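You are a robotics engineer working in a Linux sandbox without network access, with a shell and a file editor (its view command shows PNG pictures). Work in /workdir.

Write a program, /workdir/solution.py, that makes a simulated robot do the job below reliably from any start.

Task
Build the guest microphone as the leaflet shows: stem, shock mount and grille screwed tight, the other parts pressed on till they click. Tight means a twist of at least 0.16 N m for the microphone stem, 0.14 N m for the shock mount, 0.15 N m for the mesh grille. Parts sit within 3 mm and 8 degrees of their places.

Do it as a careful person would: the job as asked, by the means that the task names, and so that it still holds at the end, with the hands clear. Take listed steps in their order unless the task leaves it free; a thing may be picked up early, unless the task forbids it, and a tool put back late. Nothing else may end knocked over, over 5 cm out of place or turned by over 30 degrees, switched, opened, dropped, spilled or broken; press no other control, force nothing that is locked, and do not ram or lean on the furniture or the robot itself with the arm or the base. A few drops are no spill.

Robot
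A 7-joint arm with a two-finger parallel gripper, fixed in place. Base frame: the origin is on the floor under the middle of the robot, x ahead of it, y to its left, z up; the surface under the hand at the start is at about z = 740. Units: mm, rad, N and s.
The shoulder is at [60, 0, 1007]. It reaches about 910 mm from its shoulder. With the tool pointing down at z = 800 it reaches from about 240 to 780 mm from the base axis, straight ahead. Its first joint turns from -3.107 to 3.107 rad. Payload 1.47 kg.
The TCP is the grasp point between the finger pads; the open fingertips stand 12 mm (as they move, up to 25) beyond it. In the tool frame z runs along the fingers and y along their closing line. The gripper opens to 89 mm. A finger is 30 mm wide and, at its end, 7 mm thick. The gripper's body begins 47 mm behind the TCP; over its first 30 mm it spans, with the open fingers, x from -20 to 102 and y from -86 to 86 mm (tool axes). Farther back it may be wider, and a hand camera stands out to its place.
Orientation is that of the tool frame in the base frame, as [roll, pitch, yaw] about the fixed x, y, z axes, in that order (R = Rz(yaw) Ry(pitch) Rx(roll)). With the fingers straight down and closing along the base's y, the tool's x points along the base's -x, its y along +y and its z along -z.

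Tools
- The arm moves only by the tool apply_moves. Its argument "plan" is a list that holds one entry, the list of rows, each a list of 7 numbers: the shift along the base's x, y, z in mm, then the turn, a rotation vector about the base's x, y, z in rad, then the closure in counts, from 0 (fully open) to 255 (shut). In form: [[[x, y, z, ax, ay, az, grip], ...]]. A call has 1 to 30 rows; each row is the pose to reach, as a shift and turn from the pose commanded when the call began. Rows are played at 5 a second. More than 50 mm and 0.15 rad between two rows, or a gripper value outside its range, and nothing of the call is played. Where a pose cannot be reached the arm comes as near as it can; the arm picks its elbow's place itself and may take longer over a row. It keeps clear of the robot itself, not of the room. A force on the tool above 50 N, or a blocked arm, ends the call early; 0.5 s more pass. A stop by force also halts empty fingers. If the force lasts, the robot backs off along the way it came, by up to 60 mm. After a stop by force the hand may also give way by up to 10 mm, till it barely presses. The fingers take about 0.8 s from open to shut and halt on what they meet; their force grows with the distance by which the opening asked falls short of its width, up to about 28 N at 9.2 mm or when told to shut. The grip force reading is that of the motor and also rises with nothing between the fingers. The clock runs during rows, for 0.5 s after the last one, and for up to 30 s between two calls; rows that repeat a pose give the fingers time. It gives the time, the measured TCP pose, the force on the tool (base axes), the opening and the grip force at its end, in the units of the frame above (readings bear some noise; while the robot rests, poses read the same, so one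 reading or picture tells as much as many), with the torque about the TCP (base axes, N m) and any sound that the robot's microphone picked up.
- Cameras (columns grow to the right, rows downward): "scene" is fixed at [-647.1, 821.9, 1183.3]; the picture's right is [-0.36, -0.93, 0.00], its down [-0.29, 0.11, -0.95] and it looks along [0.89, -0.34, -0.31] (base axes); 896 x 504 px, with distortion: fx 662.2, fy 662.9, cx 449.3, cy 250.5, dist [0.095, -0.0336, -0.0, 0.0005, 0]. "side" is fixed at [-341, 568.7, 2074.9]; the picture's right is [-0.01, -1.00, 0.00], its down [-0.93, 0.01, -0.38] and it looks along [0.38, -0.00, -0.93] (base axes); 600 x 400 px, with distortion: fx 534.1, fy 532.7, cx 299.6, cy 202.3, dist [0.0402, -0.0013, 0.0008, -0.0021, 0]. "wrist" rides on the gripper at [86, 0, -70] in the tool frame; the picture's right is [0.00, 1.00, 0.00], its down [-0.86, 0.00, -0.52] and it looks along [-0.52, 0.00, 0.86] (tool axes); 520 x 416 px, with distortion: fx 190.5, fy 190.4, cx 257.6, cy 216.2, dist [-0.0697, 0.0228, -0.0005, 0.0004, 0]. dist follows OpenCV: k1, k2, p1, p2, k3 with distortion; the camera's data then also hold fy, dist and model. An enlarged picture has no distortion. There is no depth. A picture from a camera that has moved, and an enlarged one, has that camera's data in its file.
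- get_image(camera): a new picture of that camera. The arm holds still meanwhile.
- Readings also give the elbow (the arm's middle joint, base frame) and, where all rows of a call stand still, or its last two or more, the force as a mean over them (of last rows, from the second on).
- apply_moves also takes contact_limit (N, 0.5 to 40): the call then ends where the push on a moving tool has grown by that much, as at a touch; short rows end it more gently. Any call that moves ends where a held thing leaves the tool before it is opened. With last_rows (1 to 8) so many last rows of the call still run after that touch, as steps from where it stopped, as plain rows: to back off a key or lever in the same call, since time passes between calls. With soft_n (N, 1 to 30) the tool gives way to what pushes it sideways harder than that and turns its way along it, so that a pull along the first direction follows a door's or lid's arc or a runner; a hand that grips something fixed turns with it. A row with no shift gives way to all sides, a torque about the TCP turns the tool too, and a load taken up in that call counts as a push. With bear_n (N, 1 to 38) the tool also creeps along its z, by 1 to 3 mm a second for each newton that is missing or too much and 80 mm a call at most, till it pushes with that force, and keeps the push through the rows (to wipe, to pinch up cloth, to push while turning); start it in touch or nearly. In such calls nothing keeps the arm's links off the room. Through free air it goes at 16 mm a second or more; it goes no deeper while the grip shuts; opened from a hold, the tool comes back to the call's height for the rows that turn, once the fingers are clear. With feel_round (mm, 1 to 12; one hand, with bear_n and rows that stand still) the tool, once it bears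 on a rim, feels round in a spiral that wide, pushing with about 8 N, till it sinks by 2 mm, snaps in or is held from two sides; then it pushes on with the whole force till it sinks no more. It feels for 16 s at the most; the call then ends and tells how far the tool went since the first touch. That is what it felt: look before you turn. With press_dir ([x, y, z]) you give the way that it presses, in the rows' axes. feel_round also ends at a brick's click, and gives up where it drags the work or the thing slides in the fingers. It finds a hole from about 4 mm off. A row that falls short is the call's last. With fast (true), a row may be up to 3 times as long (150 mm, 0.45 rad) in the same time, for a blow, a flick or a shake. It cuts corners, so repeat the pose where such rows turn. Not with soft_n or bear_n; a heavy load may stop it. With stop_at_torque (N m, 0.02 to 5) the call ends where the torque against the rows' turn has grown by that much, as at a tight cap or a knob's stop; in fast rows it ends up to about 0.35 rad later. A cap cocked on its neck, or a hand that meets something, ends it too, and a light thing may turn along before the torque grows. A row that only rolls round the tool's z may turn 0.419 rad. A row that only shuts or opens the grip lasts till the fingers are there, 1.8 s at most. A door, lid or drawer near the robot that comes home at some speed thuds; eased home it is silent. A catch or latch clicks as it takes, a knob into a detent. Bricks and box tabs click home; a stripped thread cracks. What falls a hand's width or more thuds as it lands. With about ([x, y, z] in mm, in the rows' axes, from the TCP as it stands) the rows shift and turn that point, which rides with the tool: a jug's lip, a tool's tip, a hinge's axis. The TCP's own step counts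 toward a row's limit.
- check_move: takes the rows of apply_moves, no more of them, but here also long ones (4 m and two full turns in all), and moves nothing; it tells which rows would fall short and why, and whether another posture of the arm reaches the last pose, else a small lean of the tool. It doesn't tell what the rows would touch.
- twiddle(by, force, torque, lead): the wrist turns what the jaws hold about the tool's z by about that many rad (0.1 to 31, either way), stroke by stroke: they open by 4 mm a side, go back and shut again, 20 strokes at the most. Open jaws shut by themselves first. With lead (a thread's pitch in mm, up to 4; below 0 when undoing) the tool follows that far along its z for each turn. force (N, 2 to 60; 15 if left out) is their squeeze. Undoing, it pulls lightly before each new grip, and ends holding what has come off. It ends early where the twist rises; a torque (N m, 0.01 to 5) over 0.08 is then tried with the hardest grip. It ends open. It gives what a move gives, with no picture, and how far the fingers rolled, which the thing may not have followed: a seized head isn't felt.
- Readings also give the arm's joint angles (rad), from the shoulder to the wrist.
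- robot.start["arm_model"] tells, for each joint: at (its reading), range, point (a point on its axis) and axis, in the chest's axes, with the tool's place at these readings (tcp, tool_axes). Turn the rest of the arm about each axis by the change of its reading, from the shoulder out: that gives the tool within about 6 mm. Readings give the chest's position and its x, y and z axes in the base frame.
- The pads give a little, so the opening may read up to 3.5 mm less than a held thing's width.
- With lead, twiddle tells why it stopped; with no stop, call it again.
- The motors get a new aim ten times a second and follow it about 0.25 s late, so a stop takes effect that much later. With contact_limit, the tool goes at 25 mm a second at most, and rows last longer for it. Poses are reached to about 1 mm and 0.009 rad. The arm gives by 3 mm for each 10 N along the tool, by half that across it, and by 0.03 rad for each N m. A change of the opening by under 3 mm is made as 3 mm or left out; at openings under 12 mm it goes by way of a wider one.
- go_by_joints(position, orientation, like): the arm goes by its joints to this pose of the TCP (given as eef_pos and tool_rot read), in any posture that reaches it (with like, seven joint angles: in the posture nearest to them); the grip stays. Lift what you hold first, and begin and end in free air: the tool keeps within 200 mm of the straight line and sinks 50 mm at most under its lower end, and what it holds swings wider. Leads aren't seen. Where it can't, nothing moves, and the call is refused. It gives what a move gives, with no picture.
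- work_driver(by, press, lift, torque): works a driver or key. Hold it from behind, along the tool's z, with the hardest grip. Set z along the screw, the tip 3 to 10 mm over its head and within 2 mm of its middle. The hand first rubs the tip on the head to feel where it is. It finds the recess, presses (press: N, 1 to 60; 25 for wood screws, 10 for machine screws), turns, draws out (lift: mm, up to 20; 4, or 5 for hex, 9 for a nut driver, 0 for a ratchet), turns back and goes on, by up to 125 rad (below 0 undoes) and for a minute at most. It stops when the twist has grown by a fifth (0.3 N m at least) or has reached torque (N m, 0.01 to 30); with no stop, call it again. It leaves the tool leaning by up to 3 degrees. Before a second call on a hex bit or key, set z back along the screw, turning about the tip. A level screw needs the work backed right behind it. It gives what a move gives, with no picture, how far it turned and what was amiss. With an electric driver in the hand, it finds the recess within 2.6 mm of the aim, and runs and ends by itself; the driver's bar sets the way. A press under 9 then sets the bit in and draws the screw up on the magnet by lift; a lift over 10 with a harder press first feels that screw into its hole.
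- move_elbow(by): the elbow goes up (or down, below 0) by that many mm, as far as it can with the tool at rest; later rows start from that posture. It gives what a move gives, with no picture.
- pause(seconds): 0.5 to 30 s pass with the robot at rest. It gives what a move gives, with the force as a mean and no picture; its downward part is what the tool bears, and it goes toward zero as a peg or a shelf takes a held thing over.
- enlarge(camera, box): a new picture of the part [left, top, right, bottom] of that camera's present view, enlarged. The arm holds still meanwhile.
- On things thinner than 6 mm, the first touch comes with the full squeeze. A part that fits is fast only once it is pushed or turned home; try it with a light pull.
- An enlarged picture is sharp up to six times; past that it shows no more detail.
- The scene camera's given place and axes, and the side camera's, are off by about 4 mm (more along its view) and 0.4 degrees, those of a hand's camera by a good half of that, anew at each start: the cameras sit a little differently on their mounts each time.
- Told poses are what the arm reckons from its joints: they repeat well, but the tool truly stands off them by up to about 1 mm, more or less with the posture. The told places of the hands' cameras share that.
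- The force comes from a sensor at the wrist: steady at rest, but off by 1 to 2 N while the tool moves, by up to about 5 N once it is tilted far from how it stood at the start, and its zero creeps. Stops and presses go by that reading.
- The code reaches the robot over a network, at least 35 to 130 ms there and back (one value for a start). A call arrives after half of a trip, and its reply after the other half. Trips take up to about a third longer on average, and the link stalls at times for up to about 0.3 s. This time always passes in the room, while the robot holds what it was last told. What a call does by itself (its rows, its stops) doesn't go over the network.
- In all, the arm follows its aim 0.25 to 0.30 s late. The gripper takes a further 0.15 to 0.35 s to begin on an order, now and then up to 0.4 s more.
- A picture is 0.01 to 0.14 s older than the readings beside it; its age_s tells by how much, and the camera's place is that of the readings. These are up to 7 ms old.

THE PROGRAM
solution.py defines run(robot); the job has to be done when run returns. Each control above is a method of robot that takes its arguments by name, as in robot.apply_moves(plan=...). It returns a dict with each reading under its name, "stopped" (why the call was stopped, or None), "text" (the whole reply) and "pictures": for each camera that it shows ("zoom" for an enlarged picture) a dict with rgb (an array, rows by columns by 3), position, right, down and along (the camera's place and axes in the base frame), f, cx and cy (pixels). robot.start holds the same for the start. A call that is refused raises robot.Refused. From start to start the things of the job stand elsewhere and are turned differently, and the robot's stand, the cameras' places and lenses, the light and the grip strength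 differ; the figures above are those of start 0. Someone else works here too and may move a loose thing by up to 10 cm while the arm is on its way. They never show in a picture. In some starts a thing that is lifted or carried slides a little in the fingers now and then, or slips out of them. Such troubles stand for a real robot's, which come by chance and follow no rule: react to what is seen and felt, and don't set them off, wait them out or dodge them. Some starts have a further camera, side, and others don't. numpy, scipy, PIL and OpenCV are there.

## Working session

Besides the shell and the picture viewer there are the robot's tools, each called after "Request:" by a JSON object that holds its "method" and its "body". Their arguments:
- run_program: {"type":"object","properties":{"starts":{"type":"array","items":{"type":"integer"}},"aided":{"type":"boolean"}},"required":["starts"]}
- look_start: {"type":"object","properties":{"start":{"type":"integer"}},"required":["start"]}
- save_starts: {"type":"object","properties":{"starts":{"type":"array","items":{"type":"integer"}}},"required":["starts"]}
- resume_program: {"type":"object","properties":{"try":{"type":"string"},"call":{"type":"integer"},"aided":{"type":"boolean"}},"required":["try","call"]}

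Start 0 reads:
time_s: 0.0
eef_pos: [30.7, 372.5, 1061.3]
tool_rot: [-3.142, 0.0, -3.141]
force: [0.0, 0.0, 0.0]
moment: [0.0, 0.0, 0.0]
gripper_width: 88.8
gripper_force: 0.2
joint angles: [1.628, -0.358, 0.017, 2.128, 0.007, 1.372, -1.497]
elbow: [62.2, -53.1, 1300.0]
chest position: [0.0, 0.2, 1006.9]
chest axes: [[1.0, 0.0, 0.0], [0.0, 1.0, 0.0], [0.0, 0.0, 1.0]]
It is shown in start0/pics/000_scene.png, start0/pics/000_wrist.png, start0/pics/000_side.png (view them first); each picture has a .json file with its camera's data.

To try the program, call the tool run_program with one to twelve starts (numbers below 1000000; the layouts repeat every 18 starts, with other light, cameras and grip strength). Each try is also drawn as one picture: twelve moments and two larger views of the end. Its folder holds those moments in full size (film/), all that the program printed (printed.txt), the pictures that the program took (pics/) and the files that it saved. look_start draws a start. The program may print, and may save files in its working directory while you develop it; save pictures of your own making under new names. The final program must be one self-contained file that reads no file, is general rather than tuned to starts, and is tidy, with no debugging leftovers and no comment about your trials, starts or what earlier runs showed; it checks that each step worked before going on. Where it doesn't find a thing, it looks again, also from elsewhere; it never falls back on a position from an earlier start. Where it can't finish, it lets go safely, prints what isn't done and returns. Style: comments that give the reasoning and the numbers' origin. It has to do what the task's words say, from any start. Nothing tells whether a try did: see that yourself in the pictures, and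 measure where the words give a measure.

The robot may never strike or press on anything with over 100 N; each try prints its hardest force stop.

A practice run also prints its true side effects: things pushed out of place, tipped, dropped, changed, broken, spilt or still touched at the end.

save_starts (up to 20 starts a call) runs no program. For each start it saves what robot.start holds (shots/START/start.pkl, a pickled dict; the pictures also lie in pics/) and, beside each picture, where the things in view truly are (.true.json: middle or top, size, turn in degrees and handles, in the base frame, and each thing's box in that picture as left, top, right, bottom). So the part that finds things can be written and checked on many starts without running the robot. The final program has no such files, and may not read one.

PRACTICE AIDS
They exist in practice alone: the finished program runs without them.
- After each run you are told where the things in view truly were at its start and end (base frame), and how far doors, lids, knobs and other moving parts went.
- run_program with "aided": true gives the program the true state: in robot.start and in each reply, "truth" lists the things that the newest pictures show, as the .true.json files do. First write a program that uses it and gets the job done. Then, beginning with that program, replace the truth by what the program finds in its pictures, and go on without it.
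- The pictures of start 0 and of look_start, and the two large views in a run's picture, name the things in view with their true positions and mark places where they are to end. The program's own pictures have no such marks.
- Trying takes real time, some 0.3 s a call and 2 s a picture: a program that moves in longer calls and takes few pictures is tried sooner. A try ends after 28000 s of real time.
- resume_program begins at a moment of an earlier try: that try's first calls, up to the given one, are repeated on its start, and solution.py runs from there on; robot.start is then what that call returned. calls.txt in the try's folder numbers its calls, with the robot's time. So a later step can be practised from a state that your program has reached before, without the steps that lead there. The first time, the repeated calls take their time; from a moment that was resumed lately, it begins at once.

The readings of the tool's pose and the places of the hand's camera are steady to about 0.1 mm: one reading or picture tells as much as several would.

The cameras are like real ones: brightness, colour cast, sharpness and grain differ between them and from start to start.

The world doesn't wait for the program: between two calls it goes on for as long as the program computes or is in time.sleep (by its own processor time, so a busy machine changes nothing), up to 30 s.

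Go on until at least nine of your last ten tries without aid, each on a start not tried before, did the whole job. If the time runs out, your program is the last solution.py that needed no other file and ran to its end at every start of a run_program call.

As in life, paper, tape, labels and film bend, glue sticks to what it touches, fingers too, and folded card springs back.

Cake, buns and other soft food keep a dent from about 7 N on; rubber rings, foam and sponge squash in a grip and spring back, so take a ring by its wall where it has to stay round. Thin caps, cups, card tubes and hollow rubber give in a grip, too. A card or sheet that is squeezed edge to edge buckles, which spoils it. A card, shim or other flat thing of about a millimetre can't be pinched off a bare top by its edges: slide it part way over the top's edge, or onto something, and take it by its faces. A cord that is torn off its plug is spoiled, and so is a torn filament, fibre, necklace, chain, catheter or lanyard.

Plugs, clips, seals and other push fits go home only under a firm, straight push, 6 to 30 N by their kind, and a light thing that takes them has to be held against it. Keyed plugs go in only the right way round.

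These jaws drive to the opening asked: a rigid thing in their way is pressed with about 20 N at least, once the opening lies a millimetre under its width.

```bash
cd /workdir; ls -laR . | head -50; cat start0/pics/*.json; nproc; python3 -c "import numpy, scipy, cv2, PIL; print(numpy.__version__, scipy.__version__, cv2.__version__, PIL.__version__)"; python3 --version
```

```text
.:
total 16
drwxr-xr-x  4 agent agent 4096 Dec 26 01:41 .
drwxr-xr-x 22 root  root  4096 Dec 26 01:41 ..
drwxr-xr-x  2 agent agent 4096 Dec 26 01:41 pics
drwxr-xr-x  3 agent agent 4096 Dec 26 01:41 start0

./pics:
total 8
drwxr-xr-x 2 agent agent 4096 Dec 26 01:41 .
drwxr-xr-x 4 agent agent 4096 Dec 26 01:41 ..

./start0:
total 12
drwxr-xr-x 3 agent agent 4096 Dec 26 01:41 .
drwxr-xr-x 4 agent agent 4096 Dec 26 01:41 ..
drwxr-xr-x 2 agent agent 4096 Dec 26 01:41 pics

./start0/pics:
total 1240
drwxr-xr-x 2 agent agent   4096 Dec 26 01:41 .
drwxr-xr-x 3 agent agent   4096 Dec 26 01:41 ..
-rw-r--r-- 1 agent agent    273 Jan  1  1970 000_scene.json
-rw-r--r-- 1 agent agent 645795 Jan  1  1970 000_scene.png
-rw-r--r-- 1 agent agent    277 Jan  1  1970 000_side.json
-rw-r--r-- 1 agent agent 332674 Jan  1  1970 000_side.png
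-rw-r--r-- 1 agent agent    271 Jan  1  1970 000_wrist.json
-rw-r--r-- 1 agent agent 263495 Jan  1  1970 000_wrist.png
{"position": [-647.1, 821.9, 1183.3], "right": [-0.3608, -0.9327, 0.0], "down": [-0.2866, 0.1109, -0.9516], "along": [0.8875, -0.3433, -0.3073], "f": 662.2, "cx": 449.3, "cy": 250.5, "fy": 662.9, "dist": [0.095, -0.0336, -0.0, 0.0005, 0], "model": "radial", "age_s": 0.039}{"position": [-341.0, 568.7, 2074.9], "right": [-0.0123, -0.9999, 0.0], "down": [-0.9265, 0.0114, -0.3761], "along": [0.3761, -0.0046, -0.9266], "f": 534.1, "cx": 299.6, "cy": 202.3, "fy": 532.7, "dist": [0.0402, -0.0013, 0.0008, -0.0021, 0], "model": "radial", "age_s": 0.025}{"position": [-56.0, 372.9, 1131.8], "right": [-0.001, 1.0, 0.0011], "down": [0.8567, 0.0003, 0.5158], "along": [0.5158, 0.0015, -0.8567], "f": 190.5, "cx": 257.6, "cy": 216.2, "fy": 190.4, "dist": [-0.0697, 0.0228, -0.0005, 0.0004, 0], "model": "radial", "age_s": 0.039}2
2.3.5 1.16.1 4.12.0 12.3.0
Python 3.13.15
```

View /workdir/start0/pics/000_scene.png

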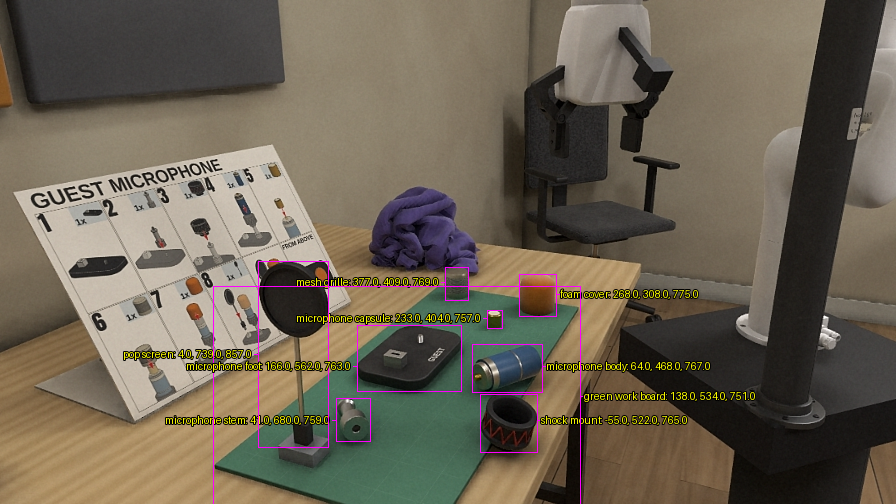

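View /workdir/start0/pics/000_wrist.png

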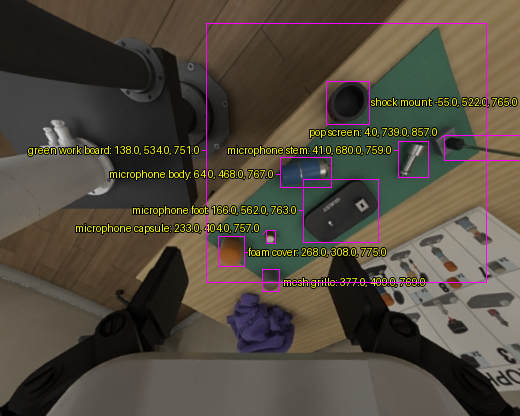

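View /workdir/start0/pics/000_side.png

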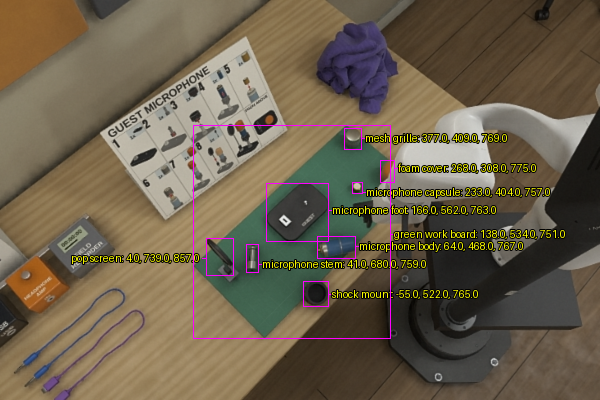

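Request:
{"method": "save_starts", "body": {"starts": [0,1,2,3,4,5,6,7,8,9,10,11,12,13,14,15,16,17]}}

```text
shots/0: start.pkl, pics/000_scene.true.json, pics/000_wrist.true.json, pics/000_side.true.json
shots/1: start.pkl, pics/000_scene.true.json, pics/000_wrist.true.json, pics/000_side.true.json
shots/2: start.pkl, pics/000_scene.true.json, pics/000_wrist.true.json, pics/000_side.true.json
shots/3: start.pkl, pics/000_scene.true.json, pics/000_wrist.true.json, pics/000_side.true.json
shots/4: start.pkl, pics/000_scene.true.json, pics/000_wrist.true.json, pics/000_side.true.json
shots/5: start.pkl, pics/000_scene.true.json, pics/000_wrist.true.json, pics/000_side.true.json
shots/6: start.pkl, pics/000_scene.true.json, pics/000_wrist.true.json, pics/000_side.true.json
shots/7: start.pkl, pics/000_scene.true.json, pics/000_wrist.true.json, pics/000_side.true.json
shots/8: start.pkl, pics/000_scene.true.json, pics/000_wrist.true.json, pics/000_side.true.json
shots/9: start.pkl, pics/000_scene.true.json, pics/000_wrist.true.json, pics/000_side.true.json
shots/10: start.pkl, pics/000_scene.true.json, pics/000_wrist.true.json, pics/000_side.true.json
shots/11: start.pkl, pics/000_scene.true.json, pics/000_wrist.true.json, pics/000_side.true.json
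shots/12: start.pkl, pics/000_scene.true.json, pics/000_wrist.true.json, pics/000_side.true.json
shots/13: start.pkl, pics/000_scene.true.json, pics/000_wrist.true.json, pics/000_side.true.json
shots/14: start.pkl, pics/000_scene.true.json, pics/000_wrist.true.json, pics/000_side.true.json
shots/15: start.pkl, pics/000_scene.true.json, pics/000_wrist.true.json, pics/000_side.true.json
shots/16: start.pkl, pics/000_scene.true.json, pics/000_wrist.true.json, pics/000_side.true.json
shots/17: start.pkl, pics/000_scene.true.json, pics/000_wrist.true.json, pics/000_side.true.json
```

```bash
cd /workdir; cat > solution.py <<'EOF'
import numpy as np, cv2
def save(name, p):
    cv2.imwrite(name+'.png', p['rgb'][:,:,::-1])
def run(robot):
    print({k:(v if k!='pictures' else list(v)) for k,v in robot.start.items()})
    for i,box in enumerate([[10,140,360,430],[20,170,180,300],[150,150,320,280],[70,270,230,420],[190,220,360,360],[340,250,570,400],[330,330,560,470],[230,250,400,480]]):
        r=robot.enlarge(camera='scene',box=box)
        print({k:(v if k!='pictures' else {a:{c:(d if c!='rgb' else d.shape) for c,d in b.items()} for a,b in v.items()}) for k,v in r.items()})
    r=robot.enlarge(camera='side',box=[90,30,300,230])
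    r=robot.enlarge(camera='side',box=[190,120,400,340])
EOF
```

```text
(no output)
```

Request:
{"method": "run_program", "body": {"starts": [0], "aided": true}}

```text
start 0: the program ran to its end; ended at 1 s after 10 calls; force stops 0; side effects: none; picture: runs/002_start0/film.png
truly, at the start (base frame, mm): microphone stem middle [41.0, 680.0, 759.0], turned -1.0 degrees; shock mount middle [-55.0, 522.0, 765.0], turned -155.0 degrees; microphone body middle [64.0, 468.0, 767.0], turned 21.0 degrees; microphone capsule middle [233.0, 404.0, 757.0], turned -137.0 degrees; mesh grille middle [377.0, 409.0, 769.0], turned -71.0 degrees; foam cover middle [268.0, 308.0, 775.0], turned 138.0 degrees; pop screen middle [4.0, 739.0, 857.0], turned -45.0 degrees; green work board middle [138.0, 534.0, 751.0], turned -45.0 degrees; microphone foot middle [166.0, 562.0, 763.0], turned -45.0 degrees
truly, at the end (base frame, mm): microphone stem middle [41.0, 680.0, 759.0], turned -1.0 degrees; shock mount middle [-55.0, 522.0, 765.0], turned -155.0 degrees; microphone body middle [64.0, 468.0, 767.0], turned 21.0 degrees; microphone capsule middle [233.0, 404.0, 757.0], turned -137.0 degrees; mesh grille middle [377.0, 409.0, 769.0], turned -71.0 degrees; foam cover middle [268.0, 308.0, 775.0], turned 138.0 degrees; pop screen middle [4.0, 739.0, 857.0], turned -45.0 degrees; green work board middle [138.0, 534.0, 751.0], turned -45.0 degrees; microphone foot middle [166.0, 562.0, 763.0], turned -45.0 degrees
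0, 58.0, 58.0], 'yaw': 138.0, 'tilt': 0, 'foot_top_z': [746.0, 804.0]}, {'name': 'pop screen', 'centre': [4.0, 739.0, 857.0], 'size': [13.0, 80.0, 222.0], 'yaw': -45.0, 'tilt': 0, 'foot_top_z': [746.0, 968.0]}, {'name': 'green work board', 'centre': [138.0, 534.0, 751.0], 'size': [580.0, 260.0, 22.0], 'yaw': -45.0, 'tilt': 0, 'foot_top_z': [740.0, 762.0]}, {'name': 'microphone foot', 'centre': [166.0, 562.0, 763.0], 'size': [160.0, 104.0, 34.0], 'yaw': -45.0, 'tilt': 0, 'foot_top_z': [746.0, 780.0]}], 'pictures': {'zoom': {'position': array([-647.1,  821.9, 1183.3]), 'right': array([-0.3608, -0.9327,  0.    ]), 'down': array([-0.2866,  0.1109, -0.9516]), 'along': array([ 0.8875, -0.3433, -0.3073]), 'f': 2425.8, 'cx': 463.6, 'cy': -289.8, 'age_s': 0.041, 'rgb': (506, 896, 3)}}}
{'stopped': None, 'text': '2.23 times; it has an f, cx and cy of its own', '2.23 times; it has an f, cx and cy of its own': '', 'truth': [{'name': 'microphone stem', 'centre': [41.0, 680.0, 759.0], 'size': [30.0, 30.0, 70.0], 'yaw': -1.0, 'tilt': 96, 'foot_top_z': [741.0, 778.0]}, {'name': 'shock mount', 'centre': [-55.0, 522.0, 765.0], 'size': [58.0, 58.0, 44.0], 'yaw': -155.0, 'tilt': 13, 'foot_top_z': [735.0, 795.0]}, {'name': 'microphone body', 'centre': [64.0, 468.0, 767.0], 'size': [42.0, 42.0, 95.0], 'yaw': 21.0, 'tilt': 90, 'foot_top_z': [746.0, 788.0]}, {'name': 'microphone capsule', 'centre': [233.0, 404.0, 757.0], 'size': [23.0, 23.0, 22.0], 'yaw': -137.0, 'tilt': 0, 'foot_top_z': [746.0, 768.0]}, {'name': 'mesh grille', 'centre': [377.0, 409.0, 769.0], 'size': [43.0, 43.0, 46.0], 'yaw': -71.0, 'tilt': 0, 'foot_top_z': [746.0, 792.0]}, {'name': 'foam cover', 'centre': [268.0, 308.0, 775.0], 'size': [58.0, 58.0, 58.0], 'yaw': 138.0, 'tilt': 0, 'foot_top_z': [746.0, 804.0]}, {'name': 'pop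 screen', 'centre': [4.0, 739.0, 857.0], 'size': [13.0, 80.0, 222.0], 'yaw': -45.0, 'tilt': 0, 'foot_top_z': [746.0, 968.0]}, {'name': 'green work board', 'centre': [138.0, 534.0, 751.0], 'size': [580.0, 260.0, 22.0], 'yaw': -45.0, 'tilt': 0, 'foot_top_z': [740.0, 762.0]}, {'name': 'microphone foot', 'centre': [166.0, 562.0, 763.0], 'size': [160.0, 104.0, 34.0], 'yaw': -45.0, 'tilt': 0, 'foot_top_z': [746.0, 780.0]}], 'pictures': {'zoom': {'position': array([-647.1,  821.9, 1183.3]), 'right': array([-0.3608, -0.9327,  0.    ]), 'down': array([-0.2866,  0.1109, -0.9516]), 'along': array([ 0.8875, -0.3433, -0.3073]), 'f': 1473.8, 'cx': 744.0, 'cy': 0.9, 'age_s': 0.028, 'rgb': (506, 896, 3)}}}
```

```bash
cd /workdir; ls -R runs | head -60; head -c 5000 runs/002_start0/printed.txt; echo; cat shots/0/pics/000_scene.true.json; cat runs/002_start0/calls.txt
```

```text
runs:
002_start0

runs/002_start0:
calls.txt
film
film.png
pics
printed.txt
solution.py

runs/002_start0/film:
00_0s.png
01_0s.png
02_0s.png
03_0s.png
04_0s.png
05_0s.png
06_1s.png
07_1s.png
08_1s.png
09_1s.png
10_1s.png
11_1s.png

runs/002_start0/pics:
000_scene.json
000_scene.png
000_side.json
000_side.png
000_wrist.json
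000_wrist.png
001_zoom.json
001_zoom.png
002_zoom.json
002_zoom.png
003_zoom.json
003_zoom.png
004_zoom.json
004_zoom.png
005_zoom.json
005_zoom.png
006_zoom.json
006_zoom.png
007_zoom.json
007_zoom.png
008_zoom.json
008_zoom.png
009_zoom.json
009_zoom.png
010_zoom.json
010_zoom.png
{'stopped': None, 'text': 'time_s: 0.0\neef_pos: [30.7, 372.5, 1061.3]\ntool_rot: [-3.142, 0.0, -3.141]\nforce: [0.0, 0.0, 0.0]\nmoment: [0.0, 0.0, 0.0]\ngripper_width: 88.8\ngripper_force: 0.2\njoint angles: [1.628, -0.358, 0.017, 2.128, 0.007, 1.372, -1.497]\nelbow: [62.2, -53.1, 1300.0]\nchest position: [0.0, 0.2, 1006.9]\nchest axes: [[1.0, 0.0, 0.0], [0.0, 1.0, 0.0], [0.0, 0.0, 1.0]]', 'time_s': 0.0, 'eef_pos': [30.7, 372.5, 1061.3], 'tool_rot': [-3.142, 0.0, -3.141], 'force': [0.0, 0.0, 0.0], 'moment': [0.0, 0.0, 0.0], 'gripper_width': 88.8, 'gripper_force': 0.2, 'joint angles': [1.628, -0.358, 0.017, 2.128, 0.007, 1.372, -1.497], 'elbow': [62.2, -53.1, 1300.0], 'chest position': [0.0, 0.2, 1006.9], 'chest axes': [[1.0, 0.0, 0.0], [0.0, 1.0, 0.0], [0.0, 0.0, 1.0]], 'truth': [{'name': 'microphone stem', 'centre': [41.0, 680.0, 759.0], 'size': [30.0, 30.0, 70.0], 'yaw': -1.0, 'tilt': 96, 'foot_top_z': [741.0, 778.0]}, {'name': 'shock mount', 'centre': [-55.0, 522.0, 765.0], 'size': [58.0, 58.0, 44.0], 'yaw': -155.0, 'tilt': 13, 'foot_top_z': [735.0, 795.0]}, {'name': 'microphone body', 'centre': [64.0, 468.0, 767.0], 'size': [42.0, 42.0, 95.0], 'yaw': 21.0, 'tilt': 90, 'foot_top_z': [746.0, 788.0]}, {'name': 'microphone capsule', 'centre': [233.0, 404.0, 757.0], 'size': [23.0, 23.0, 22.0], 'yaw': -137.0, 'tilt': 0, 'foot_top_z': [746.0, 768.0]}, {'name': 'mesh grille', 'centre': [377.0, 409.0, 769.0], 'size': [43.0, 43.0, 46.0], 'yaw': -71.0, 'tilt': 0, 'foot_top_z': [746.0, 792.0]}, {'name':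 'foam cover', 'centre': [268.0, 308.0, 775.0], 'size': [58.0, 58.0, 58.0], 'yaw': 138.0, 'tilt': 0, 'foot_top_z': [746.0, 804.0]}, {'name': 'pop screen', 'centre': [4.0, 739.0, 857.0], 'size': [13.0, 80.0, 222.0], 'yaw': -45.0, 'tilt': 0, 'foot_top_z': [746.0, 968.0]}, {'name': 'green work board', 'centre': [138.0, 534.0, 751.0], 'size': [580.0, 260.0, 22.0], 'yaw': -45.0, 'tilt': 0, 'foot_top_z': [740.0, 762.0]}, {'name': 'microphone foot', 'centre': [166.0, 562.0, 763.0], 'size': [160.0, 104.0, 34.0], 'yaw': -45.0, 'tilt': 0, 'foot_top_z': [746.0, 780.0]}], 'pictures': ['scene', 'wrist', 'side'], 'arm_model': {'at': [1.62839, -0.35762, 0.0178, 2.12773, 0.00628, 1.37113, -1.49837], 'range': [[-3.05433, 3.05433], [-2.02458, 2.05949], [-3.05433, 3.05433], [-0.05236, 3.15905], [-3.05433, 3.05433], [-1.65806, 3.10669], [-3.05433, 3.05433]], 'point': [[60.0, 0.0, 0.0], [60.0, 0.0, 0.0], [65.9, -102.4, 274.5], [62.1, -53.4, 292.8], [36.1, 296.7, 301.0], [36.1, 296.7, 301.0], [30.5, 372.6, 204.0]], 'axis': [[0.0, 0.0, 1.0], [-0.9983, -0.0576, 0.0], [0.0201, -0.3495, 0.9367], [-0.9972, -0.0742, -0.0062], [-0.0715, 0.9776, -0.1979], [-0.9973, -0.0729, -0.0001], [0.0, 0.0004, -1.0]], 'slides': [False, False, False, False, False, False, False], 'tcp': [30.5, 372.6, 54.2], 'tool_axes': [[-1.0, -0.0005, 0.0], [-0.0005, 1.0, 0.0004], [0.0, 0.0004, -1.0]]}}
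{'stopped': None, 'text': '1.76 times; it has an f, cx and cy of its own', '1.76 times; it has an f, cx and cy of its own': '', 'truth': [{'name': 'microphone stem', 'centre': [41.0, 680.0, 759.0], 'size': [30.0, 30.0, 70.0], 'yaw': -1.0, 'tilt': 96, 'foot_top_z': [741.0, 778.0]}, {'name': 'shock mount', 'centre': [-55.0, 522.0, 765.0], 'size': [58.0, 58.0, 44.0], 'yaw': -155.0, 'tilt': 13, 'foot_top_z': [735.0, 795.0]}, {'name': 'microphone body', 'centre': [64.0, 468.0, 767.0], 'size': [42.0, 42.0, 95.0], 'yaw': 21.0, 'tilt': 90, 'foot_top_z': [746.0, 788.0]}, {'name': 'microphone capsule', 'centre': [233.0, 404.0, 757.0], 'size': [23.0, 23.0, 22.0], 'yaw': -137.0, 'tilt': 0, 'foot_top_z': [746.0, 768.0]}, {'name': 'mesh grille', 'centre': [377.0, 409.0, 769.0], 'size': [43.0, 43.0, 46.0], 'yaw': -71.0, 'tilt': 0, 'foot_top_z': [746.0, 792.0]}, {'name': 'foam cover', 'centre': [268.0, 308.0, 775.0], 'size': [58.0, 58.0, 58.0], 'yaw': 138.0, 'tilt': 0, 'foot_top_z': [746.0, 804.0]}, {'name': 'pop screen', 'centre': [4.0, 739.0, 857.0], 'size': [13.0, 80.0, 222.0], 'yaw': -45.0, 'tilt': 0, 'foot_top_z': [746.0, 968.0]}, {'name': 'green work board', 'centre': [138.0, 534.0, 751.0], 'size': [580.0, 260.0, 22.0], 'yaw': -45.0, 'tilt': 0, 'foot_top_z': [740.0, 762.0]}, {'name': 'microphone foot', 'centre': [166.0, 562.0, 763.0], 'size': [160.0, 104.0, 34.0], 'yaw': -45.0, 'tilt': 0, 'foot_top_z': [746.0, 780.0]}], 'pictures': {'zoom': {'position': array([-647.1,  821.9, 1183.3]), 'right': array([-0.3608, -0.9327,  0.    ]), 'down': array([-0.2866,  0.1109, -0.9516]), 'along': array([ 0.8875, -0.3433, -0.3073]), 'f': 1163.4, 'cx': 780.3, 'cy': 193.0, 'age_s': 0.053, 'rgb': (506, 896, 3)}}}
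{'stopped': None, 'text': '3.95 times; it has an f, cx and cy of its own', '3.95 times; it has an f, cx and cy of its own': '', 'truth': [{'name': 'microphone stem', 'centre': [41.0, 680.0, 759.0], 'size': [30.0, 30.0, 70.0], 'yaw': -1.0, 'tilt': 96, 'foot_top_z': [741.0, 778.0]}, {'name': 'shock mount', 'centre': [-55.0, 522.0, 765.0], 'size': [58.0, 58.0, 44.0], 'yaw': -155.0, 'tilt': 13, 'foo
{"time_s": 0.0, "things": [{"name": "microphone stem", "centre": [41.0, 680.0, 759.0], "size": [30.0, 30.0, 70.0], "yaw": -1.0, "tilt": 96, "foot_top_z": [741.0, 778.0], "box": [336, 398, 370, 441]}, {"name": "shock mount", "centre": [-55.0, 522.0, 765.0], "size": [58.0, 58.0, 44.0], "yaw": -155.0, "tilt": 13, "foot_top_z": [735.0, 795.0], "box": [480, 394, 537, 452]}, {"name": "microphone body", "centre": [64.0, 468.0, 767.0], "size": [42.0, 42.0, 95.0], "yaw": 21.0, "tilt": 90, "foot_top_z": [746.0, 788.0], "box": [472, 344, 542, 392]}, {"name": "microphone capsule", "centre": [233.0, 404.0, 757.0], "size": [23.0, 23.0, 22.0], "yaw": -137.0, "tilt": 0, "foot_top_z": [746.0, 768.0], "box": [487, 310, 502, 328]}, {"name": "mesh grille", "centre": [377.0, 409.0, 769.0], "size": [43.0, 43.0, 46.0], "yaw": -71.0, "tilt": 0, "foot_top_z": [746.0, 792.0], "box": [445, 267, 468, 300]}, {"name": "foam cover", "centre": [268.0, 308.0, 775.0], "size": [58.0, 58.0, 58.0], "yaw": 138.0, "tilt": 0, "foot_top_z": [746.0, 804.0], "box": [519, 274, 556, 316]}, {"name": "pop screen", "centre": [4.0, 739.0, 857.0], "size": [13.0, 80.0, 222.0], "yaw": -45.0, "tilt": 0, "foot_top_z": [746.0, 968.0], "box": [258, 261, 328, 447]}, {"name": "green work board", "centre": [138.0, 534.0, 751.0], "size": [580.0, 260.0, 22.0], "yaw": -45.0, "tilt": 0, "foot_top_z": [740.0, 762.0], "box": [213, 286, 580, 507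]}, {"name": "microphone foot", "centre": [166.0, 562.0, 763.0], "size": [160.0, 104.0, 34.0], "yaw": -45.0, "tilt": 0, "foot_top_z": [746.0, 780.0], "box": [357, 325, 461, 391]}]}1 0.1 s enlarge
2 0.2 s enlarge
3 0.3 s enlarge
4 0.5 s enlarge
5 0.6 s enlarge
6 0.7 s enlarge
7 0.8 s enlarge
8 0.9 s enlarge
9 1.0 s enlarge
10 1.1 s enlarge
```

View /workdir/runs/002_start0/pics/002_zoom.png

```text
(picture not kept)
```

View /workdir/runs/002_start0/pics/003_zoom.png

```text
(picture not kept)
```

View /workdir/runs/002_start0/pics/009_zoom.png

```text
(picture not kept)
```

View /workdir/runs/002_start0/pics/006_zoom.png

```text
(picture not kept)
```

View /workdir/runs/002_start0/pics/007_zoom.png

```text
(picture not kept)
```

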